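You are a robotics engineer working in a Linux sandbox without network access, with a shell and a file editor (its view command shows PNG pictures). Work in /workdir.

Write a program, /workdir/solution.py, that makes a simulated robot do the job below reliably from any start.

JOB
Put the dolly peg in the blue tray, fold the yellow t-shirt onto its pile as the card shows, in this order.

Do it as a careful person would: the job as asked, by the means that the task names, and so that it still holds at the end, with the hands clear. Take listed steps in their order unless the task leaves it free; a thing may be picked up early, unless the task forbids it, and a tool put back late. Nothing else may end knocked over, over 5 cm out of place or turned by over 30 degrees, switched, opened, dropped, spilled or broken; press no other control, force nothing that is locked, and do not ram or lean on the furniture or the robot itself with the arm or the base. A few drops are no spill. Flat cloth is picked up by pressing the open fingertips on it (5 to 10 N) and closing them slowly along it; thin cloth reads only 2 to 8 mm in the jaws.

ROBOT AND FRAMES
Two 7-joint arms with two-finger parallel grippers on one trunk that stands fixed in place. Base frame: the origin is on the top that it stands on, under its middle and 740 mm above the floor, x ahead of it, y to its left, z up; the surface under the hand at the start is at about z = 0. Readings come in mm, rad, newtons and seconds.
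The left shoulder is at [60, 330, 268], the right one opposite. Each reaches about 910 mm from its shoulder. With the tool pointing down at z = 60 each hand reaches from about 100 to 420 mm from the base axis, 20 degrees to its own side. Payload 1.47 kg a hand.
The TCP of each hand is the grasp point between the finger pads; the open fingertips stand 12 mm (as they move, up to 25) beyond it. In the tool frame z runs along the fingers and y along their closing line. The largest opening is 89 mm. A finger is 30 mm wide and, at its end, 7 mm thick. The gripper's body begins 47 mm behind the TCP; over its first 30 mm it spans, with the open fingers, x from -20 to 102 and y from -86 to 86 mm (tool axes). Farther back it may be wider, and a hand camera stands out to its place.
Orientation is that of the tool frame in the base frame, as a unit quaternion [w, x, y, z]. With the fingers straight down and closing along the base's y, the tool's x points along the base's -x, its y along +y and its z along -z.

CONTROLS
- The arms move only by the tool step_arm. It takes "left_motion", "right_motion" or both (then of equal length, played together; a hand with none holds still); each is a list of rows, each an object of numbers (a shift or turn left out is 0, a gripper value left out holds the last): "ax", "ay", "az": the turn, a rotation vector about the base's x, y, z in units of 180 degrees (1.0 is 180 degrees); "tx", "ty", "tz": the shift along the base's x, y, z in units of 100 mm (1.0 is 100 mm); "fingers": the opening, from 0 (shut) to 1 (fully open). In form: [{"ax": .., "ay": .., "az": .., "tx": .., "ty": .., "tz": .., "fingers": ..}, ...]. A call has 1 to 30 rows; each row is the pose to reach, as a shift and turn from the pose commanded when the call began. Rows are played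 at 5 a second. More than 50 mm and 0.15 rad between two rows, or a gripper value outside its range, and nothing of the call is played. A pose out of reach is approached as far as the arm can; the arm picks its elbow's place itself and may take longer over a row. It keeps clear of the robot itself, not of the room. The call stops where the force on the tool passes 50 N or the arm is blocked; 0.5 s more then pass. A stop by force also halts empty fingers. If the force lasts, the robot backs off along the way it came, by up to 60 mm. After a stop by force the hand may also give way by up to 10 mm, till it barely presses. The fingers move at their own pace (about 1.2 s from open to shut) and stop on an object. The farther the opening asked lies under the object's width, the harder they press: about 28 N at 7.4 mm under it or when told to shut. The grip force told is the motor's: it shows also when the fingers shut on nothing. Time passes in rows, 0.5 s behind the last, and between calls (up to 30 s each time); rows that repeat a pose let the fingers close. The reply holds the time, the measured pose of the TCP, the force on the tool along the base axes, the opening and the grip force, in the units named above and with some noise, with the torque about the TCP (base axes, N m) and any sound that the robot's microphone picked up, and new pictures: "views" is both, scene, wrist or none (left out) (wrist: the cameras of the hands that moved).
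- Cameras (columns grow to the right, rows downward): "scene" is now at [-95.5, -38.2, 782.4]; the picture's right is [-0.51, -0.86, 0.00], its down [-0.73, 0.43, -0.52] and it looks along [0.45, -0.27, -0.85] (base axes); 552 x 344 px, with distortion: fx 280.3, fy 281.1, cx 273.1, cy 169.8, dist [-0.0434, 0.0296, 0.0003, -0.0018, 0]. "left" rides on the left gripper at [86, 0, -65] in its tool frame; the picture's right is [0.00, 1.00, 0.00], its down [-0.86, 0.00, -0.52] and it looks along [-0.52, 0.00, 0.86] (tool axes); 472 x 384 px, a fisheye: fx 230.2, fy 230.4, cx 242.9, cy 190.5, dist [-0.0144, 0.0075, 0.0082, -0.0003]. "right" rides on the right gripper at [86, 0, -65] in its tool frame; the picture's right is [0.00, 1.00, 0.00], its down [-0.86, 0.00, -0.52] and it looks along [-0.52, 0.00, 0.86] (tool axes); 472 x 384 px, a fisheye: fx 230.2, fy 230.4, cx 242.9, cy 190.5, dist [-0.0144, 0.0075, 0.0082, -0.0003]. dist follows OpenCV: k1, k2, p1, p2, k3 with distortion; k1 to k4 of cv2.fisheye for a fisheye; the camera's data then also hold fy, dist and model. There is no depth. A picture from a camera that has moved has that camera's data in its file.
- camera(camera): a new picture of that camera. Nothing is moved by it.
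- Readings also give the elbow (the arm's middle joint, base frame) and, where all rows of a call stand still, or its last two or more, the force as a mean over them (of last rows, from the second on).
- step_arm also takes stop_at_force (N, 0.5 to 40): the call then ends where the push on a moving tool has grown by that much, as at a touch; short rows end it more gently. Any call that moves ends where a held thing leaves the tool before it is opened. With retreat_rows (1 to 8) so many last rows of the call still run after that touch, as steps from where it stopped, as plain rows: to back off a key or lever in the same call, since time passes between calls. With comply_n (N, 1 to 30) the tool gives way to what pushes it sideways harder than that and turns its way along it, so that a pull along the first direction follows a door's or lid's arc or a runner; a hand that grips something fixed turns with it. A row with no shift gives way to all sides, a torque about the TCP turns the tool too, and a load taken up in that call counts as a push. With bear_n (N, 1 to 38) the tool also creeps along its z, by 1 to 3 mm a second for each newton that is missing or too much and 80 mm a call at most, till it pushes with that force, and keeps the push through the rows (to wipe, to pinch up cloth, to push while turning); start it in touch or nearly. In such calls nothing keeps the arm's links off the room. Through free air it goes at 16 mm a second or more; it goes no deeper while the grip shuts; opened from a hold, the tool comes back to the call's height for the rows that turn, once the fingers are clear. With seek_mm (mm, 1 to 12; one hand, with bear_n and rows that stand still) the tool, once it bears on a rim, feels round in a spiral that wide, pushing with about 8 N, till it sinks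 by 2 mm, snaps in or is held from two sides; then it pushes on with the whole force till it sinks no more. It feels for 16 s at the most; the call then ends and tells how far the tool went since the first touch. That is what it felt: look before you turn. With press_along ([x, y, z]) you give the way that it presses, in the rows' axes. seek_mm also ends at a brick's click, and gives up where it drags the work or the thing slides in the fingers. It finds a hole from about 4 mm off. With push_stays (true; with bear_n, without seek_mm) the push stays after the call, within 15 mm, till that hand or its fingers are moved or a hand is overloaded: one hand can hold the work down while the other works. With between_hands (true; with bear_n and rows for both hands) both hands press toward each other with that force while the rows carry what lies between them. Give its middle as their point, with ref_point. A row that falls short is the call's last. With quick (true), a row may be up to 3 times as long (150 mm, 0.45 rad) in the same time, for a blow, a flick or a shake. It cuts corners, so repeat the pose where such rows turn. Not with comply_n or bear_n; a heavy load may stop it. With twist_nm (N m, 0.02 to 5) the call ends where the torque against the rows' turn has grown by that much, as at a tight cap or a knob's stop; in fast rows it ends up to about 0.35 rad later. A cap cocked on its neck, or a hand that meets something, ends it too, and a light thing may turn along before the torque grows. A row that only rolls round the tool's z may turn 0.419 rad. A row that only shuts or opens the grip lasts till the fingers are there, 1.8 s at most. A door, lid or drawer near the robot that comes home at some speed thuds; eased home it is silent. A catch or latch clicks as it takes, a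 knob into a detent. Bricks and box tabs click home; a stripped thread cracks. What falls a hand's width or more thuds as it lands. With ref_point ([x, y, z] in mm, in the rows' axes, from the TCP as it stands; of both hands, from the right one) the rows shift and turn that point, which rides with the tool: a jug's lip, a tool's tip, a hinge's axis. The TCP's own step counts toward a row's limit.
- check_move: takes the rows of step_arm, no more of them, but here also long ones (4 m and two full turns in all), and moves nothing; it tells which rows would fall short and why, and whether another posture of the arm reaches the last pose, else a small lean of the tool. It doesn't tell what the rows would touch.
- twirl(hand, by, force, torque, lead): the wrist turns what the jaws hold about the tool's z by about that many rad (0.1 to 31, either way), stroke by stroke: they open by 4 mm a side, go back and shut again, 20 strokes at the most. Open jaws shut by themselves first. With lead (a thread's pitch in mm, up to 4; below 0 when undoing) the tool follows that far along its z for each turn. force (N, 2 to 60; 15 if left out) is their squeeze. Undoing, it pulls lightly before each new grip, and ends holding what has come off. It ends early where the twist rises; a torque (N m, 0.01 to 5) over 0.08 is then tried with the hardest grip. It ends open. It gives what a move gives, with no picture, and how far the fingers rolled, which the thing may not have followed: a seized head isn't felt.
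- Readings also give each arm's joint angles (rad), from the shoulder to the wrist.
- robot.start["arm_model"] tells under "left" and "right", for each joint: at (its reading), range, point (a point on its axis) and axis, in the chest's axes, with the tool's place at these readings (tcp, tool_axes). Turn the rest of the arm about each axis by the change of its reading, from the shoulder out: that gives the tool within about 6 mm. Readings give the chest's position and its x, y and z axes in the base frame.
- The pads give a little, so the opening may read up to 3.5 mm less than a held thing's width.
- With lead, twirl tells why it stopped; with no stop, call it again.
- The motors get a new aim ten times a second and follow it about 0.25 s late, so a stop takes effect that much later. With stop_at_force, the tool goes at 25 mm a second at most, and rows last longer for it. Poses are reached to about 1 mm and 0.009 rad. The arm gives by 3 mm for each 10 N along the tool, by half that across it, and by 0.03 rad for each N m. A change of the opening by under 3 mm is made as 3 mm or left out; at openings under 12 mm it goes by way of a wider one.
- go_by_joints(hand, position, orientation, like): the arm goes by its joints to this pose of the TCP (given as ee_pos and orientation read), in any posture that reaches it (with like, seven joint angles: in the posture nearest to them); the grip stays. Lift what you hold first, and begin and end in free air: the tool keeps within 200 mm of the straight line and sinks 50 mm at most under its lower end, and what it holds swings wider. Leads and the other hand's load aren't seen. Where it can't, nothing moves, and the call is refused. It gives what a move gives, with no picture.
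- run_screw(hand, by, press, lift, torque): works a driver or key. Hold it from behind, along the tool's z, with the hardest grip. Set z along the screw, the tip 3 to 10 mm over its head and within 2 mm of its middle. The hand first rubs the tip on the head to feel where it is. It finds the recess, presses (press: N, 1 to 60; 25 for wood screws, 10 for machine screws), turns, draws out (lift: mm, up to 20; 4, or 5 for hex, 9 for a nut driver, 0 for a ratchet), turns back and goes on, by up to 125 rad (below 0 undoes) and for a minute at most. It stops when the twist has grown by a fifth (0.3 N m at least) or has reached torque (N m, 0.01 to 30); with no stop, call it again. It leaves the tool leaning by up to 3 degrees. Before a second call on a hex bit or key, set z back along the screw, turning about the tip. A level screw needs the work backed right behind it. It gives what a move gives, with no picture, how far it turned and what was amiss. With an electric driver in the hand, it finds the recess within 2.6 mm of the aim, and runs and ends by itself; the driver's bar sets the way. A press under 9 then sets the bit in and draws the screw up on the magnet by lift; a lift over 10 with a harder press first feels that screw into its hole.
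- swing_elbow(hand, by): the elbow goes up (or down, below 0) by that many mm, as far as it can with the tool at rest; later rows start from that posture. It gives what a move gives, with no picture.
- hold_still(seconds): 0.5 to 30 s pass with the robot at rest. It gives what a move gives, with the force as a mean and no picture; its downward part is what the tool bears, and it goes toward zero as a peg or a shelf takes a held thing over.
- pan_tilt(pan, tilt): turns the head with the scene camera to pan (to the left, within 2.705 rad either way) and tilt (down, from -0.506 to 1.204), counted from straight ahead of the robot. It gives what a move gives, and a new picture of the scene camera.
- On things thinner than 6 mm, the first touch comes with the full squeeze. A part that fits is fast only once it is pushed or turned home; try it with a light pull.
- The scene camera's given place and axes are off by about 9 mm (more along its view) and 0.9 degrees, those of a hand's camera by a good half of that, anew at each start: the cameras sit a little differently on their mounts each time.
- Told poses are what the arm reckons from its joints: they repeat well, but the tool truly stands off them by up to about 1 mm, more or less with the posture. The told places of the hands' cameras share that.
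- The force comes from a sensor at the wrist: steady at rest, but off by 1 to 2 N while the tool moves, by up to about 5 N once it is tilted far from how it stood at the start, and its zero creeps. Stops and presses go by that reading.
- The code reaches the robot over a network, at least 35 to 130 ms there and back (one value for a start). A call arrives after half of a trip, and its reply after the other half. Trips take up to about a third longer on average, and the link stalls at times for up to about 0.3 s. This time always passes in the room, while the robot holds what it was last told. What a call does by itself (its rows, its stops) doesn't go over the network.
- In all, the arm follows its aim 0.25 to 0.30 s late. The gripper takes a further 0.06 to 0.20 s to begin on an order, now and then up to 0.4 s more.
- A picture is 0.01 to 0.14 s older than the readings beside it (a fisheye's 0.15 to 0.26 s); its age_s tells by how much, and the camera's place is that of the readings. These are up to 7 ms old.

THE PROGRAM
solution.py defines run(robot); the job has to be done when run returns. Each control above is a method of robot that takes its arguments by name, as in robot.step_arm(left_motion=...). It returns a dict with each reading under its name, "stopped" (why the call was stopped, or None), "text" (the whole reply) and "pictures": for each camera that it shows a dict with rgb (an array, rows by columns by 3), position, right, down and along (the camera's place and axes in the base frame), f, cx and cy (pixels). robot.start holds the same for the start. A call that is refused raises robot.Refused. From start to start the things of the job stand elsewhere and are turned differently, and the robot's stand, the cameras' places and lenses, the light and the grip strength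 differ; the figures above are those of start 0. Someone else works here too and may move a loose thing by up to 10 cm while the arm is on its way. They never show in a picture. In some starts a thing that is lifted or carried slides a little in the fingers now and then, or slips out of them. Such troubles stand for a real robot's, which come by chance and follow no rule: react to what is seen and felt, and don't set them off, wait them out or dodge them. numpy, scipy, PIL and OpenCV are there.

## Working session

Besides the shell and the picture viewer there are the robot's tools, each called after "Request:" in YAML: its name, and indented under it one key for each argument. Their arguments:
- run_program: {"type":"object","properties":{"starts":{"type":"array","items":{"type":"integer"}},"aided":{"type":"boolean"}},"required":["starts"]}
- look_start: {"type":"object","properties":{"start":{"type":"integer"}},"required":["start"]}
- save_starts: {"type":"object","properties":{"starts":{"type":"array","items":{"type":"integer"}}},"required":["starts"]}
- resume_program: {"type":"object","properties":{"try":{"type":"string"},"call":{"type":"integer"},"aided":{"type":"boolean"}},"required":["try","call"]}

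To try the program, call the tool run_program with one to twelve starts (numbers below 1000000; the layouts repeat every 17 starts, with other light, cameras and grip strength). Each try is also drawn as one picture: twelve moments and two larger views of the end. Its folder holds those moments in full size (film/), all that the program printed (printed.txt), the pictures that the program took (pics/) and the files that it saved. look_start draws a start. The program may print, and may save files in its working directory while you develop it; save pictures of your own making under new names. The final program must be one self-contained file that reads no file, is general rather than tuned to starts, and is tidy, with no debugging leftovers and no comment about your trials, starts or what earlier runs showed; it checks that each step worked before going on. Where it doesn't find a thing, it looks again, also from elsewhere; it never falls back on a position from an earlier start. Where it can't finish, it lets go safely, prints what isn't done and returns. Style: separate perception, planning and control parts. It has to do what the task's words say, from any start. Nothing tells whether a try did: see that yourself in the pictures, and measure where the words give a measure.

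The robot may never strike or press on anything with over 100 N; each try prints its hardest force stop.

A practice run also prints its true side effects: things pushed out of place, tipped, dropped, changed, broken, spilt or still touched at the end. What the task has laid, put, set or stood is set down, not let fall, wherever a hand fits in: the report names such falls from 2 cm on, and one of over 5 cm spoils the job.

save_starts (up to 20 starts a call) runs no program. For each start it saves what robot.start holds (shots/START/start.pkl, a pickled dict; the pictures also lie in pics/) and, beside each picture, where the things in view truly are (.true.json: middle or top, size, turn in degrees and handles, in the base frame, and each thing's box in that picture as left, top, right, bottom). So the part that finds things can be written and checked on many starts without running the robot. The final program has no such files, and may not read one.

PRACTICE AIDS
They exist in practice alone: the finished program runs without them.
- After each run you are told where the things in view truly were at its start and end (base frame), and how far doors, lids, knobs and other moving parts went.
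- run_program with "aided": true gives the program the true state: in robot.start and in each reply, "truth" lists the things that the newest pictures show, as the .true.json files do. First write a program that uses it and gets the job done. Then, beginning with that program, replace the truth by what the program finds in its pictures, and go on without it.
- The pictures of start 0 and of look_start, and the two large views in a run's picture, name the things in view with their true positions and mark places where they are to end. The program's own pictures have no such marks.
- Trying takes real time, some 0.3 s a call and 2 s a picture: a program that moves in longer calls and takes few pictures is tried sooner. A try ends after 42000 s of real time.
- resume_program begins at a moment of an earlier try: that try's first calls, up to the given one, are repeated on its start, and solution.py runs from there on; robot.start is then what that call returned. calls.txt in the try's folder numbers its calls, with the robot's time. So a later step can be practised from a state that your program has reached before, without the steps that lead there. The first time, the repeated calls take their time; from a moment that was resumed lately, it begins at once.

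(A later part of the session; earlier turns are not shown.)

```bash
cd /workdir; wc -l src/*; cat src/a_head.py; cat dev/mk.sh
```

```text
  137 src/a_head.py
  304 src/b_percept.py
  230 src/c_plan.py
  244 src/d_control.py
  248 src/e_job.py
 1163 total
"""Put the dolly peg in the blue tray, then fold the yellow t-shirt onto its pile.

All places are in the bench frame (mm): x runs along the bench from the tray toward the pile,
y toward the bench's free edge, z up from its top. Angles are in degrees about z.
"""
import math
from contextlib import suppress
from dataclasses import dataclass, replace

import cv2
import numpy as np
from scipy.interpolate import CubicHermiteSpline
from scipy.ndimage import gaussian_filter1d
from scipy.optimize import least_squares
from scipy.spatial import cKDTree
from scipy.spatial.transform import Rotation

BENCH = Rotation.from_euler('z', -45, degrees=True)   # turns bench axes into base axes
UP = np.array([0.0, 0.0, 1.0])
HANDS = ('left', 'right')


class Trouble(Exception):
    """A step could not be done."""


class NotSeen(Trouble):
    """A thing could not be made out in a picture."""


class Stopped(Trouble):
    """The robot ended a move early."""


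class Declined(Stopped):
    """The robot refused a move or broke it off."""


class Missed(Trouble):
    """The cloth was not where the hands went for it."""


def heading(angle):
    return np.array([math.cos(math.radians(angle)), math.sin(math.radians(angle)), 0.0])


def bearing(vector):
    return math.degrees(math.atan2(vector[1], vector[0]))


def nearest_turn(angle, near, period=360):
    """The angle, plus whole periods, that is closest to `near`."""
    return near + (angle - near + period / 2) % period - period / 2


def to_bench(vector):
    return BENCH.inv().apply(np.asarray(vector, float))


def tool_frame(reading, hand):
    """Place and rotation of a hand's TCP in the bench frame."""
    w, x, y, z = reading[hand + '_orientation']
    return to_bench(reading[hand + '_ee_pos']), BENCH.inv() * Rotation.from_quat([x, y, z, w])


@dataclass(frozen=True)
class Frame:
    """Axes on the bench top: `along` at the given angle, `across` to the left of it."""
    origin: np.ndarray
    angle: float

    @property
    def along(self):
        return heading(self.angle)

    @property
    def across(self):
        return heading(self.angle + 90)

    def point(self, along, across=0.0, z=0.0):
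        return self.origin * [1, 1, 0] + along * self.along + across * self.across + z * UP

    def local(self, points):
        """(along, across) coordinates of bench points."""
        offset = np.asarray(points)[..., :2] - self.origin[:2]
        return np.stack([offset @ self.along[:2], offset @ self.across[:2]], -1)


@dataclass(frozen=True)
class Box:
    """A rectangular thing. Its frame stands in the middle of one short edge and points along it."""
    frame: Frame
    length: float
    width: float
    top: float = 0.0

    @classmethod
    def around(cls, middle, angle, length, width, top):
        return cls(Frame(middle - length / 2 * heading(angle), angle), length, width, top)

    @property
    def middle(self):
        return self.frame.point(self.length / 2)

    @property
    def corners(self):
        return np.array([self.frame.point(along * self.length, across * self.width)
                         for along, across in ((0, -0.5), (1, -0.5), (1, 0.5), (0, 0.5))])

    def distance(self, points):
        """How far bench points lie outside the rectangle (below 0: inside)."""
        excess = np.abs(self.frame.local(points) - [self.length / 2, 0]) - [self.length / 2, self.width / 2]
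        return np.linalg.norm(np.maximum(excess, 0), axis=-1) + np.minimum(excess.max(-1), 0)


@dataclass(frozen=True)
class Folded(Box):
    """The shirt folded to a rectangle. Its frame points to the collar end."""
    flank: float = 0.0    # the offset of its outermost layer on the left, halfway along


@dataclass(frozen=True)
class Shirt:
    """The spread shirt. Its frame stands in the middle of the hem and points to the collar."""
    frame: Frame
    length: float
    span: float          # from one sleeve's tip to the other
    shoulder: float      # how far from the hem the shoulder lies, at the line where the side is folded


@dataclass(frozen=True)
class HalfFolded:
    """The shirt with one side folded in. Its frame stands at the hem end of that fold and runs along it."""
    frame: Frame
    length: float
    hem_corner: np.ndarray
    sleeve_tip: np.ndarray
#!/bin/bash
cd /workdir/dev; cat ../src/a_head.py ../src/b_percept.py ../src/c_plan.py ../src/d_control.py ../src/e_job.py "$@" > ../solution.py
```

```bash
cd /workdir; cat src/c_plan.py
```

```text
# ================================================================ planning

LEVEL = np.zeros(3)
LEFT_REACH = 805       # how far from its shoulder the left hand can lay cloth down
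FLIP_STATION = 565     # the farthest place along the bench where both hands can lay the packet
ROLL_MARGIN = 17       # the wrist can't roll its camera to within this angle of the arm's base
ELBOW_ROOM = 16        # the left hand leans by this angle to keep clear of the right one
HEM_SLACK = -8         # how far outside the fold line the side's fold is aimed, at the hem
SLEEVE_SLACK = 15      # and at the sleeve, which is drawn on as the fingers slide off it
SLEEVE_TUCK = 22       # the sleeve is laid this far toward the hem, which tucks the shoulder in
HEM_DRIFT = 6          # the carried hem drifts to the right by this much
STACK_GATHER = 31      # how much of the packet's side is pinched to carry it
STACK_SHORT = 28       # the hand lets go this far before the place of that side
STACK_LEAN = 15        # and leans back by this angle


@dataclass(frozen=True)
class Pose:
    """A hand's pose. The hand's camera sits on the side opposite to `yaw`; the jaws close across it."""
    tip: np.ndarray             # the fingertips' lowest point
    yaw: float
    lean: np.ndarray = None     # where the fingers point off the vertical, as a vector in degrees
    gap: float = None           # opening of the jaws; None keeps it
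    brink: np.ndarray = None    # for a pinch astride a thick edge: the way from the cloth to the bare bench
    anchored: bool = False      # in such a pinch the inner fingertip stays in place, so that no layer is dragged

    def __post_init__(self):
        object.__setattr__(self, 'tip', np.array(self.tip, float))
        object.__setattr__(self, 'lean', LEVEL if self.lean is None else self.lean)

    def moved(self, shift, **changes):
        return replace(self, tip=self.tip + shift, **changes)


@dataclass
class Stroke:
    """One handling of the cloth. For each hand: where it pinches, the legs of its way, and how it lets go."""
    grips: dict
    legs: list
    release: dict
    thickness: dict = None      # the least opening that shows all layers to be held
    inward: np.ndarray = None   # which way a pinch is shifted to take more cloth
    back: np.ndarray = None     # which way the hand's way must then be shifted, if at all


def view_of(place, yaw, height):
    """A pose from which the hand's camera sees a place in the clear part of its picture."""
    return Pose(place * [1, 1, 0] + (55 - 0.35 * height) * heading(yaw) + height * UP, yaw)


def far_view_of(place, shoulder, aside=0.0):
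    """A pose from which the hand's camera looks straight down on a far place."""
    outward = bearing(place - shoulder)
    return Pose(Frame(place, outward).point(-45, aside, 270), outward + 180, 28 * heading(outward))


def edge_grip(edge, outward, gather, yaw):
    """One finger just outside the cloth's edge, the other `gather` mm inside it."""
    gap = gather + 6
    return Pose(edge * [1, 1, 0] + outward * (6 - gap / 2) + UP, yaw, gap=gap)


def corner_pose(frame, half, shoulders, hand, ahead, height, forward=0.0):
    """A hand that holds an edge `half` off its middle, clear of the other hand, with its camera on the outside."""
    if hand == 'left':
        tip = frame.point(ahead, half, height)
        yaw = min(frame.angle + 270, bearing(tip - shoulders[hand]) + 360 - ROLL_MARGIN)
        return Pose(tip, yaw, forward * frame.along - ELBOW_ROOM * frame.across)
    tip = frame.point(ahead, -half, height)
    return Pose(tip, max(frame.angle + 85, bearing(tip - shoulders[hand]) + ROLL_MARGIN), forward * frame.along)


def sweep_off(pose, forward, gap, length, lead=4):
    """Opens a little and slides on, so that the pinched edge drops flat behind the fingers."""
    steps = ((0.25 * lead, 0), (0.5 * lead, 0), (lead, 0), (max(0.35 * length, lead + 4), 0), (0.7 * length, 0),
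             (length, 2), (length + 3, 25), (0.5 * length, 80))
    return [pose.moved(forward * ahead + UP * up, gap=gap) for ahead, up in steps]


def plan_workspace(tray):
    """Where the shirt is folded: the middle of its hem, clear of the tray and within reach of both hands."""
    frame = Frame(np.array([300.0, 176.0, 0.0]), -15)
    return Frame(frame.origin + [max(0.0, frame.local(tray.corners)[:, 0].max() + 46), 0, 0], frame.angle)


def plan_turn_over(shirt, goal, half):
    """Lifts the shirt by one fold line and lays it face down on `goal`, which also brings that side in."""
    frame, inset = shirt.frame, 20
    span = shirt.shoulder - 24 - inset
    grips = {'left': Pose(frame.point(inset, half + 20, 3), frame.angle + 270, frame.along, gap=50),
             'right': Pose(frame.point(shirt.shoulder - 18, half - 3, 4), frame.angle + 360, 8 * frame.along, gap=30)}

    def both(left, angle, extra=0.0, tilt=0.0):
        right = left + span * heading(angle) - extra * heading(angle + 90)
        return Pose(left, angle + 270), Pose(right, angle + 360, tilt * heading(angle + 90))

    start, end = grips['left'].tip, goal.point(inset, 22 - half)
    peeled = start - 110 * frame.across - 35 * frame.along + 196 * UP
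    hanging = end + 380 * goal.across + 335 * UP
    swung = (peeled + hanging) / 2 * [1, 1, 0] + 30 * goal.across + 340 * UP
    turn = [both(peeled, frame.angle + 10), both(swung, (frame.angle + 10 + goal.angle) / 2), both(hanging, goal.angle - 2)]
    lay = [both(end + ahead * goal.across + height * UP, goal.angle, extra, tilt)
           for ahead, height, extra, tilt in ((280, 205, 0, 0), (110, 75, 8, 0), (30, 28, 14, 4), (0, 10, 16, 5))]
    legs = [dict(zip(HANDS, map(list, zip(*leg)))) for leg in (turn, lay)]
    left, right = lay[-1]
    release = {'left': sweep_off(left, LEVEL, 30, 45), 'right': sweep_off(right, -goal.across, 30, 15)}
    return Stroke(grips, legs, release, {'left': 2.9, 'right': 2.5}, frame.along)


def plan_side(shirt, width, span):
    """Folds the far side over, by its hem corner and its sleeve tip, to leave a strip of this width.

    A creased sleeve is drawn out on the way, so its length is taken from the spread shirt's span.
    """
    frame = shirt.frame
    corner, tip = shirt.hem_corner + 15 * frame.along, shirt.sleeve_tip - 5 * frame.along
    creased = max(0.0, (span + width) / 2 - 11 - frame.local(tip)[1])
    grips, arcs = {}, {}
    for hand, edge, gather, slack, tuck, height, tilt in (('left', corner, 16, HEM_SLACK, 0, 16, 20),
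                                                          ('right', tip, 20, SLEEVE_SLACK - creased / 2, SLEEVE_TUCK, 22, 12)):
        radius = frame.local(edge)[1] - width - slack
        if radius < 20:    # this end is already folded in
            continue
        grips[hand] = edge_grip(edge, frame.across, gather, frame.angle + 180)
        arcs[hand] = [grips[hand].moved(-frame.across * radius * (1 - math.cos(part * math.pi)) - frame.along * tuck * part
                                        + UP * (0.75 * radius * math.sin(part * math.pi) + height * part),
                                        lean=tilt * part * frame.across, gap=None)
                      for part in (0.3, 0.5, 0.7, 0.86, 1.0)]
    if not grips:
        raise Missed('no side is left to fold in')
    release = {hand: sweep_off(arc[-1], -frame.across, 16, 45) for hand, arc in arcs.items()}
    return Stroke(grips, [arcs], release, dict.fromkeys(HANDS, 1.2), -frame.across, frame.across)


def plan_hem_lift(strip, shoulders):
    """Raises the hem by its corners and draws the strip back till its collar end is within reach of both hands.

    Also gives the station along the strip at which the collar end then lies.
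    """
    frame, half = strip.frame, strip.width / 2 - 16
    grips = {hand: replace(corner_pose(frame, half - 2, shoulders, hand, 15, 1), gap=42) for hand in HANDS}
    grips['left'] = replace(grips['left'], brink=-frame.along)
    back = max(0.0, np.linalg.norm((frame.point(strip.length, strip.width / 2) - shoulders['left'])[:2]) - LEFT_REACH)
    leg = {hand: [corner_pose(frame, half, shoulders, hand, *place) for place in ((35 - back / 2, 80), (64 - back, 100))]
           for hand in HANDS}
    return Stroke(grips, [leg], {}, dict.fromkeys(HANDS, 2.3), frame.along), strip.length - max(0.0, back - 12)


def plan_hem_lay(strip, shoulders, collar, length):
    """Lays the raised hem toward the collar end, now at the station `collar`, to leave a packet of this length."""
    frame, half = strip.frame, strip.width / 2 - 16
    end = collar - (2 * length - strip.length + 65)

    def pose(hand, short, height):
        part = max(1 - short / 175, 0)
        tilt = -22 * part if hand == 'right' else 0
        return corner_pose(frame, half, shoulders, hand, end - short, height, tilt).moved(HEM_DRIFT * part * frame.across)

    leg = {hand: [pose(hand, *place) for place in ((200, 84), (140, 74), (80, 58), (34, 47), (0, 43))] for hand in HANDS}
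    return Stroke({}, [leg], {hand: sweep_off(path[-1], frame.along, 18, 36) for hand, path in leg.items()})


def plan_flip_goal(packet, pile):
    """Where the packet is laid collar side up: within reach of both hands, with one side toward the pile."""
    last = nearest_turn(pile.frame.angle + 90, 0)
    first = float(np.clip(last, -30, -20))
    middle = pile.middle + (FLIP_STATION - pile.middle[0]) * np.array([1, math.tan(math.radians((first + last) / 2)), 0])
    middle[1] = np.clip(middle[1], 140, 200)
    return Box.around(middle, first + 270, packet.length, packet.width, packet.top)


def plan_flip(packet, goal, shoulders):
    """Lifts the packet by the corners of its folded edge, turns it as it hangs and lays it down on its other face."""
    frame, last = packet.frame, Frame(goal.frame.origin, goal.frame.angle - 180)
    gap, hanging = 51, packet.length - 18

    def both(way):
        return {hand: [corner_pose(axes, packet.width / 2 - 22, shoulders, hand, *place) for axes, *place in way]
                for hand in HANDS}

    grips = {hand: replace(path[0], gap=gap) for hand, path in both([(frame, gap / 2 - 6, 6, 4)]).items()}
    run_up = hanging + 85
    midway = Frame((frame.point(90) + last.point(-run_up)) / 2, (frame.angle + last.angle) / 2)
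    lift = both([(frame, 45, 90), (frame, 75, 165), (frame, 90, hanging + 12)])
    turn = both([(midway, 0, hanging + 15), (last, -run_up, hanging + 12)])
    lay = both([(last, -short, height, -tilt) for short, height, tilt in
                ((run_up - 45, hanging - 35, 0), (160, 115, 4.5), (90, 62, 10.5), (45, 32, 15), (20, 22, 15))])
    release = {hand: sweep_off(path[-1], last.along, 34, 36, 10) for hand, path in lay.items()}
    return Stroke(grips, [lift, turn, lay], release, dict.fromkeys(HANDS, 3.0), frame.along)


def plan_stack_goal(packet, pile, lean_in):
    """Where the packet is aimed: a hand that must lean to reach the pile lays it down shifted and turned by that lean."""
    frame = pile.frame
    lean = lean_in(Pose(frame.point(pile.length / 2, 55, pile.top + 20), frame.angle, -STACK_LEAN * frame.across))
    along, across = lean @ frame.along, lean @ frame.across
    middle = frame.point(pile.length / 2 - 5 - 0.55 * along, -0.3 * across)
    return Box.around(middle, frame.angle - 3.5 - 0.28 * along, packet.length, packet.width, pile.top)


def plan_stack(packet, goal):
    """Takes the packet by the middle of one side, trails it along the bench and draws it steeply up onto the pile.

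    It follows the hand like a trailer, so the way is planned for a point behind the hand.
    """
    first, last = (nearest_turn(box.frame.angle + 90, 0) for box in (packet, goal))
    station, behind = 0.525 * packet.length, 60
    grip = edge_grip(packet.frame.point(station, packet.flank), heading(first), STACK_GATHER, first + 270)
    grip = grip.moved(4 * UP, brink=heading(first), anchored=True)
    near = Frame(goal.frame.point(station, -packet.width / 2), last)
    hanging = packet.width - STACK_GATHER / 2 - 36

    def pose(tip, angle, lean=10):
        return Pose(tip, angle + 270, -lean * heading(angle))

    ends = [grip.tip * [1, 1, 0] - behind * heading(first), near.point(-5 - behind)]
    span = np.linalg.norm(ends[1] - ends[0])
    axle = CubicHermiteSpline([0, 1], ends, [span * heading(first), span * heading(last)])
    trail = []
    for part, height in ((0.1, 55), (0.3, 85), (0.5, 93), (0.75, (85 + hanging) / 2), (1, hanging)):
        angle = bearing(axle(part, 1))
        trail.append(pose(axle(part) + behind * heading(angle) + height * UP, angle))
    climb = [pose(near.point(ahead, 0, goal.top + height), last) for ahead, height in ((45, hanging - 32), (100, hanging - 57))]
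    lay = [pose(near.point(ahead, 0, goal.top + height), last, STACK_LEAN)
           for ahead, height in ((packet.width - STACK_SHORT - 22, 52), (packet.width - STACK_SHORT, 20))]
    legs = [{'right': leg} for leg in (trail, climb, lay)]
    release = {'right': sweep_off(lay[-1], near.along, 36, 37, 12)}
    return Stroke({'right': grip}, legs, release, {'right': 5.6}, -heading(first), -near.along)
```

```bash
cd /workdir; cat src/e_job.py
```

```text
# ================================================================ the job

PARKED = Pose((200, 480, 250), 180)
BENCH_MIDDLE = np.array([475.0, 95.0, 0.0])
MOVED = 35        # cloth that has shifted by this much since it was looked at has been moved
EDGE_SLACK = 25   # how far the folded shirt may end off the pile's edges
OVERVIEWS = [view_of(BENCH_MIDDLE + [aside, 12, 0], 270, height) for aside, height in ((0, 320), (200, 280), (-200, 280))]


class Job:
    def __init__(self, robot):
        self.rig = Rig(robot)
        self.shoulders = {hand: arm.shoulder for hand, arm in self.rig.arms.items()}
        self.mount = np.zeros(6)
        self.tray = self.pile = self.spread = self.last_picture = None
        self.undone = ['putting the dolly peg in the blue tray', 'folding the yellow t-shirt onto its pile']

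    @property
    def fold_line(self):
        """How far from its middle the shirt is folded: inside the pile's edge, as the folds loosen when it is carried."""
        return self.pile.width / 2 - 4

    def picture(self):
        self.last_picture = Picture(self.rig.photograph(), self.mount)
        return self.last_picture

    def look(self, pose):
        self.rig.travel('right', pose)
        if self.rig.width('right') < FULL_GAP - 5:
            self.rig.set_gaps({'right': FULL_GAP})
        return self.picture()

    def search(self, finder, poses):
        """Looks from one pose after another till the finder has what it wants."""
        for pose in poses:
            try:
                return finder(self.look(pose))
            except NotSeen as failure:
                last = failure
        raise last

    def search_around(self, finder, place, yaw, height):
        return self.search(finder, [view_of(place, yaw, height), view_of(place, yaw - 20, height + 70),
                                    view_of(place, 180, height + 70)])

    def calibrate(self):
        self.rig.travel('left', PARKED)
        middle = self.search(lambda picture: centre_of(spread_outline(TopView(picture, CLOTH_TOP))), OVERVIEWS)
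        pictures = [self.look(view_of(middle + [aside, out, 0], yaw, height))
                    for aside, out, yaw, height in ((0, 0, 270, 330), (0, 20, 190, 220), (0, 60, 110, 300), (200, 20, 270, 280))]
        self.mount = fit_mount(pictures)

    # ---------------------------------------------------------------- the peg

    def pick_peg(self, peg):
        rig = self.rig
        for _ in range(4):
            grip = Pose(peg.middle + UP * (peg.top - 13), nearest_turn(peg.frame.angle, 240, 180))
            before, peg = peg, find_peg(self.look(grip.moved(120 * UP)), peg.top - 8)
            if np.linalg.norm(peg.middle - before.middle) < 12:
                break
        grip = Pose(peg.middle + UP * (peg.top - 13), nearest_turn(peg.frame.angle, grip.yaw, 180), gap=49)
        rig.move({'right': [grip.moved(70 * UP), grip.moved(40 * UP), grip.moved(15 * UP), grip]}, step=20)
        rig.set_gaps({'right': 0})
        rig.move({'right': [grip.moved(42 * UP, gap=None)]})
        return self.holds_peg()

    def holds_peg(self):
        return 9 < self.rig.width('right') < 22

    def place_peg(self, tray):
        rig = self.rig
        for _ in range(3):
            yaw = nearest_turn(tray.frame.angle, 265, 180)
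            low = Pose(tray.middle + 50 * UP, yaw)
            rig.move({'right': [low, low.moved(20 * heading(yaw) + 60 * UP)]})
            if not self.holds_peg():
                return
            before, tray = tray, find_tray(self.picture())
            if np.linalg.norm(tray.middle - before.middle) < 15:
                break
        place = Pose(tray.middle + 9 * UP, nearest_turn(tray.frame.angle, yaw, 180))
        rig.move({'right': [place.moved(45 * UP), place.moved(26 * UP)]}, step=20)
        if not self.holds_peg():
            return
        rig.lower(['right'], 26)
        rig.set_gaps({'right': 40})
        rig.move({'right': [place.moved(80 * UP)]})

    def peg_is_stowed(self):
        picture = self.look(view_of(self.tray.middle, 270, 170))
        self.tray = find_tray(picture)
        return self.tray.distance(find_peg(picture, 12).corners).max() < 3

    def stow_peg(self):
        for _ in range(5):
            self.tray = self.search(find_tray, OVERVIEWS)
            with suppress(NotSeen, Stopped):
                peg = self.search(find_peg, OVERVIEWS)
                if self.tray.distance(peg.middle) < 40 and self.peg_is_stowed():
                    return
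                if self.pick_peg(peg):
                    self.place_peg(self.tray)
                    if self.peg_is_stowed():
                        return
            self.rig.let_go()
        raise Trouble('the peg is not in the tray')

    # ---------------------------------------------------------------- looking at the shirt

    def measure_pile(self, near, asides):
        pictures = [self.look(far_view_of(near, self.shoulders['right'], aside)) for aside in asides]
        top = height_of(pictures, [find_printed(picture, 45, near)[1] for picture in pictures], 45)
        return replace(find_printed(pictures[-1], top - 3, near)[0], top=top + 5)

    def see_pile(self, near=None):
        """Measures the pile where it was last seen; if it isn't there, searches the bench for it."""
        if near is not None:
            with suppress(NotSeen):
                return self.measure_pile(near, (130, 0))
        near = self.search(lambda picture: find_printed(picture, 35, near)[0], OVERVIEWS[1:] + OVERVIEWS[:1]).middle
        with suppress(NotSeen):
            return self.measure_pile(near, (130, 0))
        return self.measure_pile(near, (90, -30))

    def see_spread(self, _=None):
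        return self.search(lambda picture: find_shirt(picture, self.fold_line), OVERVIEWS)

    def see_half_folded(self, strip):
        return self.search_around(lambda picture: find_half_folded(picture, strip, self.pile),
                                  strip.frame.point(strip.length / 2, 75), strip.frame.angle + 270, 290)

    def see_strip(self, strip):
        return self.search_around(lambda picture: find_folded(picture, strip, self.pile), strip.middle, strip.frame.angle + 270, 250)

    def see_packet(self, packet):
        return self.search_around(lambda picture: find_folded(picture, packet, self.pile), packet.middle, packet.frame.angle + 270, 170)

    def see_flipped(self, packet):
        self.pile = self.see_pile(self.pile.middle)
        return self.search_around(lambda picture: find_folded(picture, packet, self.pile, collar_up=True), packet.middle, packet.frame.angle, 170)

    def see_stacked(self, pile):
        stacked = self.see_pile(pile.middle)
        if stacked.top < pile.top + 10:
            raise NotSeen('the shirt is not on the pile')
        return stacked

    # ---------------------------------------------------------------- handling the shirt

    def take(self, stroke):
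        """Pinches the cloth, again and deeper where too little is held. Tells how much deeper, for each hand."""
        rig, planned_from = self.rig, self.last_picture
        for hand in ('right', 'left'):
            if hand in stroke.grips:
                rig.travel(hand, stroke.grips[hand].moved(110 * UP))
        if 'right' in stroke.grips and cloth_shift(planned_from, self.picture(), stroke.grips['right'].tip) > MOVED:
            raise Missed('the shirt has been moved')
        grips, weak = dict(stroke.grips), list(stroke.grips)
        for attempt in range(3):
            if attempt:
                rig.move({hand: [grip.moved(4 * UP, gap=None)] for hand, grip in grips.items()})
                rig.set_gaps({hand: grips[hand].gap for hand in weak})
                grips.update({hand: grips[hand].moved(4 * stroke.inward, gap=grips[hand].gap + 10) for hand in weak})
            rig.pinch({hand: grips[hand] for hand in weak})
            rig.move({hand: [grip.moved(24 * UP, gap=None)] for hand, grip in grips.items()})
            weak = [hand for hand in grips if rig.width(hand) < stroke.thickness[hand]]
            if not weak:
                break
        if min(map(rig.width, grips)) < 1:
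            raise Missed('the cloth could not be pinched')
        return {hand: grip.gap - stroke.grips[hand].gap for hand, grip in grips.items()}

    def perform(self, stroke):
        deeper = self.take(stroke) if stroke.grips else {}
        for leg in (*stroke.legs, stroke.release):
            if stroke.back is not None:
                leg = {hand: [pose.moved(deeper[hand] * stroke.back) for pose in path] for hand, path in leg.items()}
            self.rig.move(leg)
        if 'left' in stroke.release:
            self.rig.travel('left', PARKED)

    def turn_over(self, shirt):
        self.spread = shirt
        goal = plan_workspace(self.tray)
        self.perform(plan_turn_over(shirt, goal, self.fold_line))
        return Box(goal, shirt.length, 2 * self.fold_line, 6)

    def fold_side(self, shirt):
        width = 2 * self.fold_line + 6
        self.perform(plan_side(shirt, width, self.spread.span))
        return Box(Frame(shirt.frame.point(0, width / 2 + 6), shirt.frame.angle), shirt.length, width, 6)

    def fold_hem(self, strip):
        lift, collar = plan_hem_lift(strip, self.shoulders)
        length = self.pile.length + 1
        self.perform(lift)
        self.perform(plan_hem_lay(strip, self.shoulders, collar, length))
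        return Box(Frame(strip.frame.point(collar - length), strip.frame.angle), length, strip.width + 12, 14)

    def flip(self, packet):
        goal = plan_flip_goal(packet, self.pile)
        self.perform(plan_flip(packet, goal, self.shoulders))
        return goal

    def stack(self, packet):
        self.perform(plan_stack(packet, plan_stack_goal(packet, self.pile, self.rig.arms['right'].lean)))
        return self.pile

    def fold_shirt(self):
        """Does the steps in turn. The look before each one tells whether the last has worked; one that left no trace is repeated."""
        steps = (self.turn_over, self.fold_side, self.fold_hem, self.flip, self.stack)
        looks = (self.see_spread, self.see_half_folded, self.see_strip, self.see_packet, self.see_flipped, self.see_stacked)
        self.pile = self.see_pile()
        shirt, expected = self.see_spread(), None
        for step, look_before, look_after in zip(steps, looks, looks[1:]):
            for tries_left in (2, 1, 0):
                try:
                    goal = step(shirt)
                    shirt, expected = look_after(goal), goal
                    break
                except Trouble:
                    if not tries_left:
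                        raise
                    self.rig.let_go()
                    self.rig.travel('left', PARKED)
                    shirt = look_before(expected)
        offset = np.abs(self.pile.frame.local(shirt.corners) - self.pile.frame.local(self.pile.corners)).max()
        if offset > EDGE_SLACK:
            raise Trouble(f'it lies on the pile, but with a corner {offset:.0f} mm off')

    def run(self):
        self.calibrate()
        for part in (self.stow_peg, self.fold_shirt):
            part()
            self.undone.pop(0)


def run(robot):
    job = Job(robot)
    try:
        job.run()
    except (Trouble, robot.Refused) as trouble:
        print(f'Not done: {" and ".join(job.undone)} ({trouble}).')
        with suppress(Trouble, robot.Refused):
            job.rig.let_go()
```

```bash
cd /workdir; cat src/b_percept.py
```

```text
# ================================================================ perception

MAP_ORIGIN = np.array([-50.0, -250.0])    # the top views cover the bench at 1 mm to a pixel
MAP_SIZE = (1250, 700)
MOUNT_ERROR = np.array([5, 5, 5, 0.01, 0.01, 0.01])    # how far a camera may sit off its told place (mm, rad)
CLOTH_TOP = 2.0
SIZE_SLACK = 50    # a shirt that is this far off the size it should have has not taken its fold


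def disc(radius):
    return cv2.getStructuringElement(cv2.MORPH_ELLIPSE, (2 * radius + 1,) * 2)


def grown(mask, by):
    return cv2.dilate(mask.astype(np.uint8), disc(by)) > 0


def opened(mask, by):
    return cv2.morphologyEx(mask.astype(np.uint8), cv2.MORPH_OPEN, disc(by)) > 0


def closed(mask, by):
    return cv2.morphologyEx(mask.astype(np.uint8), cv2.MORPH_CLOSE, disc(by)) > 0


def area(outline):
    return cv2.contourArea(outline.astype(np.float32))


def centre_of(outline):
    moments = cv2.moments(outline.astype(np.float32))
    return np.array([moments['m10'], moments['m01'], 0]) / moments['m00']


def normals_of(outline):
    tangents = np.roll(outline, -4, 0) - np.roll(outline, 4, 0)
    return tangents[:, ::-1] * [-1, 1] / (np.linalg.norm(tangents, axis=1, keepdims=True) + 1e-9)


class Picture:
    """A picture of a hand's fisheye camera; `mount` corrects the camera's told place and axes."""

    def __init__(self, shot, mount):
        self.shot = shot
        told = to_bench([shot['right'], shot['down'], shot['along']])
        self.position = to_bench(shot['position']) + mount[:3] @ told
        self.axes = Rotation.from_rotvec(mount[3:]).as_matrix() @ told

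    def rays(self, points, z):
        """Directions, in the camera's axes, to these points at the height z."""
        return (np.insert(points[..., :2], 2, z, axis=-1) - self.position) @ self.axes.T

    def ground(self, rays, z):
        """Where rays meet the height z."""
        ways = rays @ self.axes
        return self.position[:2] + ways[..., :2] * (z - self.position[2]) / ways[..., 2:]

    def colours(self, points, z):
        """Colours of the points at the height z; black where they are out of view."""
        rays, shot = self.rays(points, z), self.shot
        off_axis = np.hypot(rays[..., 0], rays[..., 1]) + 1e-9
        angle = np.arctan2(off_axis, rays[..., 2])
        scale = angle * np.polyval([*shot['dist'][::-1], 1], angle ** 2) / off_axis
        columns = np.where(angle < 1.02, shot['f'] * rays[..., 0] * scale + shot['cx'], -9)
        rows = shot['fy'] * rays[..., 1] * scale + shot['cy']
        smooth = cv2.GaussianBlur(shot['rgb'].astype(np.float32), (0, 0), 0.6)
        return cv2.remap(smooth, columns.astype(np.float32), rows.astype(np.float32), cv2.INTER_LINEAR)


class TopView:
    """A picture laid out on the plane at the height z, and sorted by colour."""

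    def __init__(self, picture, z):
        self.picture, self.z = picture, z
        grid = np.stack(np.meshgrid(*map(np.arange, MAP_SIZE)), -1) + MAP_ORIGIN
        colours = picture.colours(grid, z) + 1
        red, green, blue = colours.transpose(2, 0, 1)
        teal = (green > 1.12 * red) & (blue > 0.85 * green) & (blue < 1.1 * green) & (green > 50)
        if teal.sum() < 3000:
            raise NotSeen('the bench is not in view')
        bench = np.median(colours[teal], axis=0)
        red, green, blue = (colours / bench).transpose(2, 0, 1)
        self.lit = colours.max(-1) > 0.42 * bench[1]
        self.yellowness = (green - blue) / (green + blue) * self.lit
        self.warmth = (red - green) / (red + green) * self.lit
        self.bench = self.lit & (np.abs(self.yellowness) < 0.07) & (np.abs(self.warmth) < 0.06)
        self.cool = blue > 0.85 * red
        self.yellow = opened((self.yellowness > 0.3) & (self.warmth > 0.1), 3)
        self.cloth = grown(self.yellow, 5) & (self.yellowness > 0.16)

    @staticmethod
    def outlines(mask, least):
        """Outlines of the mask's patches with at least this area, the largest first."""
        contours = cv2.findContours(mask.astype(np.uint8), cv2.RETR_EXTERNAL, cv2.CHAIN_APPROX_NONE)[0]
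        return [gaussian_filter1d(contour[:, 0] + MAP_ORIGIN, 1.5, axis=0, mode='wrap')
                for contour in sorted(contours, key=cv2.contourArea, reverse=True) if cv2.contourArea(contour) >= least]

    @staticmethod
    def region(outline):
        mask = np.zeros(MAP_SIZE[::-1], np.uint8)
        return cv2.fillPoly(mask, [np.rint(outline[:, :2] - MAP_ORIGIN).astype(np.int32)], 1) > 0

    @staticmethod
    def at(mask, points):
        cells = np.clip(np.rint(points[..., :2] - MAP_ORIGIN).astype(int), 0, np.array(MAP_SIZE) - 1)
        return mask[cells[..., 1], cells[..., 0]]

    def hull(self, points):
        """The convex outline round these points."""
        return self.outlines(self.region(cv2.convexHull(points[:, :2].astype(np.float32))[:, 0]), 0)[0]

    def hidden_by(self, box):
        """The part of the view that a box covers."""
        lid = self.picture.ground(self.picture.rays(box.corners, box.top), self.z)
        return grown(self.region(self.hull(np.vstack([lid, box.corners[:, :2]]))), 8)

    def cloth_near(self, place, least, pile=None):
        """Outline of the piece of yellow cloth that is nearest to a place."""
        mask = self.cloth if pile is None else opened(self.cloth & ~self.hidden_by(pile), 3)
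        pieces = self.outlines(mask, least)
        if not pieces:
            raise NotSeen('no yellow cloth is in view')
        return min(pieces, key=lambda piece: np.linalg.norm((centre_of(piece) - place)[:2]))

    def free_edges(self, outline):
        """Which of an outline's points border on something that is seen, so that they are true edges."""
        return self.at(self.lit, outline + 9 * normals_of(outline))

    def whole(self, outline, name):
        if self.free_edges(outline).mean() < 0.95:
            raise NotSeen(f'the {name} is partly hidden')
        return outline

    def print_in(self, outline, least=800):
        """Middle of the print on a piece of cloth, or None if it shows none."""
        inside = ~grown(~self.region(outline), 6)
        rows, columns = np.nonzero(opened(inside & self.lit & ~self.bench & (self.yellowness < 0.12), 4))
        return np.array([*(MAP_ORIGIN + [columns.mean(), rows.mean()]), 0]) if len(rows) > least else None


def fit_mount(pictures):
    """The camera's mounting error that brings several pictures of the spread shirt into line."""
    rays = []
    for picture in pictures:
        view = TopView(picture, CLOTH_TOP)
        outline = spread_outline(view)
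        rays.append(picture.rays(outline[view.at(view.bench, outline + 9 * normals_of(outline))], CLOTH_TOP))

    def misfit(scaled):
        first, *others = [Picture(picture.shot, scaled * MOUNT_ERROR).ground(seen, CLOTH_TOP)
                          for picture, seen in zip(pictures, rays)]
        points = np.vstack(others)[::3]
        nearest = cKDTree(first).query(points)[1]
        gaps = np.sum((points - first[nearest]) * normals_of(first)[nearest], axis=1)
        return np.r_[np.arcsinh(gaps) / 3, scaled]

    return least_squares(misfit, np.zeros(6), max_nfev=40).x * MOUNT_ERROR


def height_of(pictures, points, z):
    """The true height of a spot that two pictures show at these points of the plane z."""
    gaps = [np.subtract(*[picture.ground(picture.rays(point, z), level) for picture, point in zip(pictures, points)])
            for level in (z, z + 1)]
    slope = gaps[1] - gaps[0]
    return z - gaps[0] @ slope / (slope @ slope)


def fit_edge(along, across):
    """Offset and slope of the straight line through most of these points."""
    if len(along) < 25:
        raise NotSeen('an edge of the cloth is missing')
    return least_squares(lambda line: line[0] + line[1] * along - across, [np.median(across), 0], loss='soft_l1').x


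def side_line(frame, outline, side, start, end):
    """The outline's left (1) or right (-1) edge between two stations, as offset and slope in the frame."""
    along, across = frame.local(outline).T
    chosen = (along > start) & (along < end) & (side * normals_of(outline) @ frame.across[:2] > 0.7)
    return fit_edge(along[chosen], across[chosen])


def end_station(frame, outline, side, low, high):
    """Where the outline's front (1) or rear (-1) end lies, between two offsets across the frame."""
    along, across = frame.local(outline).T
    chosen = (across > low) & (across < high) & (side * normals_of(outline) @ frame.along[:2] > 0.5)
    if chosen.sum() < 5:
        raise NotSeen('an end of the cloth is missing')
    return float(np.median(along[chosen]))


def fit_box(outline, angle, top=0.0, straight=(0.1, 0.85)):
    """The rectangle that fits an outline which points roughly at this angle; its sides are straight in the given part."""
    frame = Frame(centre_of(outline), angle)
    for _ in range(3):
        along = frame.local(outline)[:, 0]
        stations = along.min() + np.ptp(along) * np.array(straight)
        left, right = (side_line(frame, outline, side, *stations) for side in (1, -1))
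        width = left[0] - right[0] + (left[1] - right[1]) * stations.mean()
        frame = Frame(frame.point(0, (left[0] + right[0]) / 2), frame.angle + math.degrees((left[1] + right[1]) / 2))
    rear = end_station(frame, outline, -1, -0.4 * width, 0.4 * width)
    return Box(Frame(frame.point(rear), frame.angle), frame.local(outline)[:, 0].max() - rear, width, top)


def enclosing_box(outline, top):
    (x, y), sides, angle = cv2.minAreaRect(outline.astype(np.float32))
    angle += 90 * (sides[1] > sides[0])
    return Box.around(np.array([x, y, 0]), angle, max(sides), min(sides), top)


def find_tray(picture):
    view = TopView(picture, 22)
    for outline in view.outlines(opened(closed((view.yellowness < -0.11) & (view.warmth < 0.03), 4), 5), 7000):
        tray = enclosing_box(outline, 30)
        if 120 < tray.length < 200 and 80 < tray.width < 140:
            return tray
    raise NotSeen('the blue tray is not in view')


def find_peg(picture, z=8.0):
    """The patch of bare wood that has the shape of a dolly peg and lies on the bench, in the tray or on cloth."""
    view = TopView(picture, z)
    dyed = view.yellowness > (0.82 * np.median(view.yellowness[view.yellow]) if view.yellow.sum() > 5000 else 0.36)
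    pegs = []
    for outline in view.outlines(opened(closed((view.warmth > 0.12) & ~opened(dyed, 3), 2), 3), 700):
        around = outline + 10 * normals_of(outline)
        peg = enclosing_box(outline, z + 8 + 4 * (view.at(view.cloth, around).mean() > 0.3))
        if (85 < peg.length < 115 and 9 < peg.width < 34 and area(outline) > 0.6 * peg.length * peg.width
                and np.median(view.warmth[view.region(outline)]) > 0.19 and view.at(view.cool | view.cloth, around).mean() > 0.8):
            pegs.append(peg)
    if not pegs:
        raise NotSeen('the dolly peg is not in view')
    return min(pegs, key=lambda peg: abs(peg.length - 100) + abs(peg.width - 16))


def spread_outline(view):
    pieces = view.outlines(view.cloth, 30000)
    if not pieces:
        raise NotSeen('the spread shirt is not in view')
    return pieces[0]


def find_shirt(picture, fold_line):
    """The spread shirt, face up."""
    view = TopView(picture, CLOTH_TOP)
    outline = view.whole(spread_outline(view), 'shirt')
    mark = view.print_in(outline)
    if mark is None:
        raise NotSeen('the shirt shows no print')
    body = fit_box(outline, bearing(mark - centre_of(outline)), straight=(0.05, 0.5))
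    shoulder = end_station(body.frame, outline, 1, fold_line, fold_line + 24)
    return Shirt(body.frame, body.length, np.ptp(body.frame.local(outline)[:, 1]), shoulder)


def find_printed(picture, z, near=None):
    """A folded shirt that lies collar side up at the height z, and the middle of its print."""
    view = TopView(picture, z)
    hulls = [hull for hull in map(view.hull, view.outlines(view.cloth, 15000)) if area(hull) < 70000]
    pieces = [(piece, mark) for piece, mark in zip(hulls, map(view.print_in, hulls)) if mark is not None]
    if not pieces:
        raise NotSeen('the pile is not in view')
    piece, mark = pieces[0] if near is None else min(pieces, key=lambda found: np.linalg.norm(found[1] - near))
    return fit_box(piece, bearing(centre_of(piece) - mark), z), mark


def find_half_folded(picture, expected, pile):
    """The shirt, face down with one side folded in, where it lies about as the box `expected`."""
    view = TopView(picture, CLOTH_TOP + 2)
    outline = view.whole(view.cloth_near(expected.middle, 50000, pile), 'shirt')
    offset, slope = side_line(expected.frame, outline, -1, 40, expected.length - 70)
    frame = Frame(expected.frame.point(0, offset), expected.frame.angle + math.degrees(slope))
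    along, across = frame.local(outline).T
    hem = end_station(frame, outline, -1, 20, expected.width)
    if view.print_in(outline, 2500) is not None or abs(along.max() - hem - expected.length) > SIZE_SLACK:
        raise NotSeen('the shirt does not lie flat and face down')
    offset, slope = side_line(frame, outline, 1, hem + 15, hem + 120)
    far = offset + slope * hem
    corner = frame.point(end_station(frame, outline, -1, far - 50, far - 10), far)
    tip = np.argmax(across)
    return HalfFolded(Frame(frame.point(hem), frame.angle), expected.length, corner, frame.point(along[tip], across[tip]))


def find_folded(picture, expected, pile, collar_up=False):
    """The shirt, folded to a rectangle that lies about as the box `expected`."""
    view = TopView(picture, expected.top)
    outline = view.whole(view.cloth_near(expected.middle, 20000, pile), 'shirt')
    hull = view.hull(outline)
    box = fit_box(hull if expected.length < 300 else outline, expected.frame.angle, expected.top)
    along, across = box.frame.local(outline).T
    if max(abs(box.length - expected.length), abs(np.ptp(across) - expected.width)) > SIZE_SLACK:
        raise NotSeen('the shirt is not folded to the size it should have')
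    if (view.print_in(hull, 2500) is not None) != collar_up:
        raise NotSeen('the shirt shows the wrong side')
    flank = np.percentile(across[(np.abs(along - 0.55 * box.length) < 35) & (across > 0)], 70)
    return Folded(box.frame, box.length, box.width, box.top, flank)


def cloth_shift(before, after, place):
    """How far, at least, the cloth's edges near a place have moved between two pictures."""
    first, second = TopView(before, place[2]), TopView(after, place[2])
    near = first.region(np.array([place + 120 * heading(angle) for angle in range(0, 360, 20)]))
    swapped = near & (first.cloth & second.bench | first.bench & second.cloth)
    return 2 * float(cv2.distanceTransform(swapped.astype(np.uint8), cv2.DIST_L2, 3).max())
```

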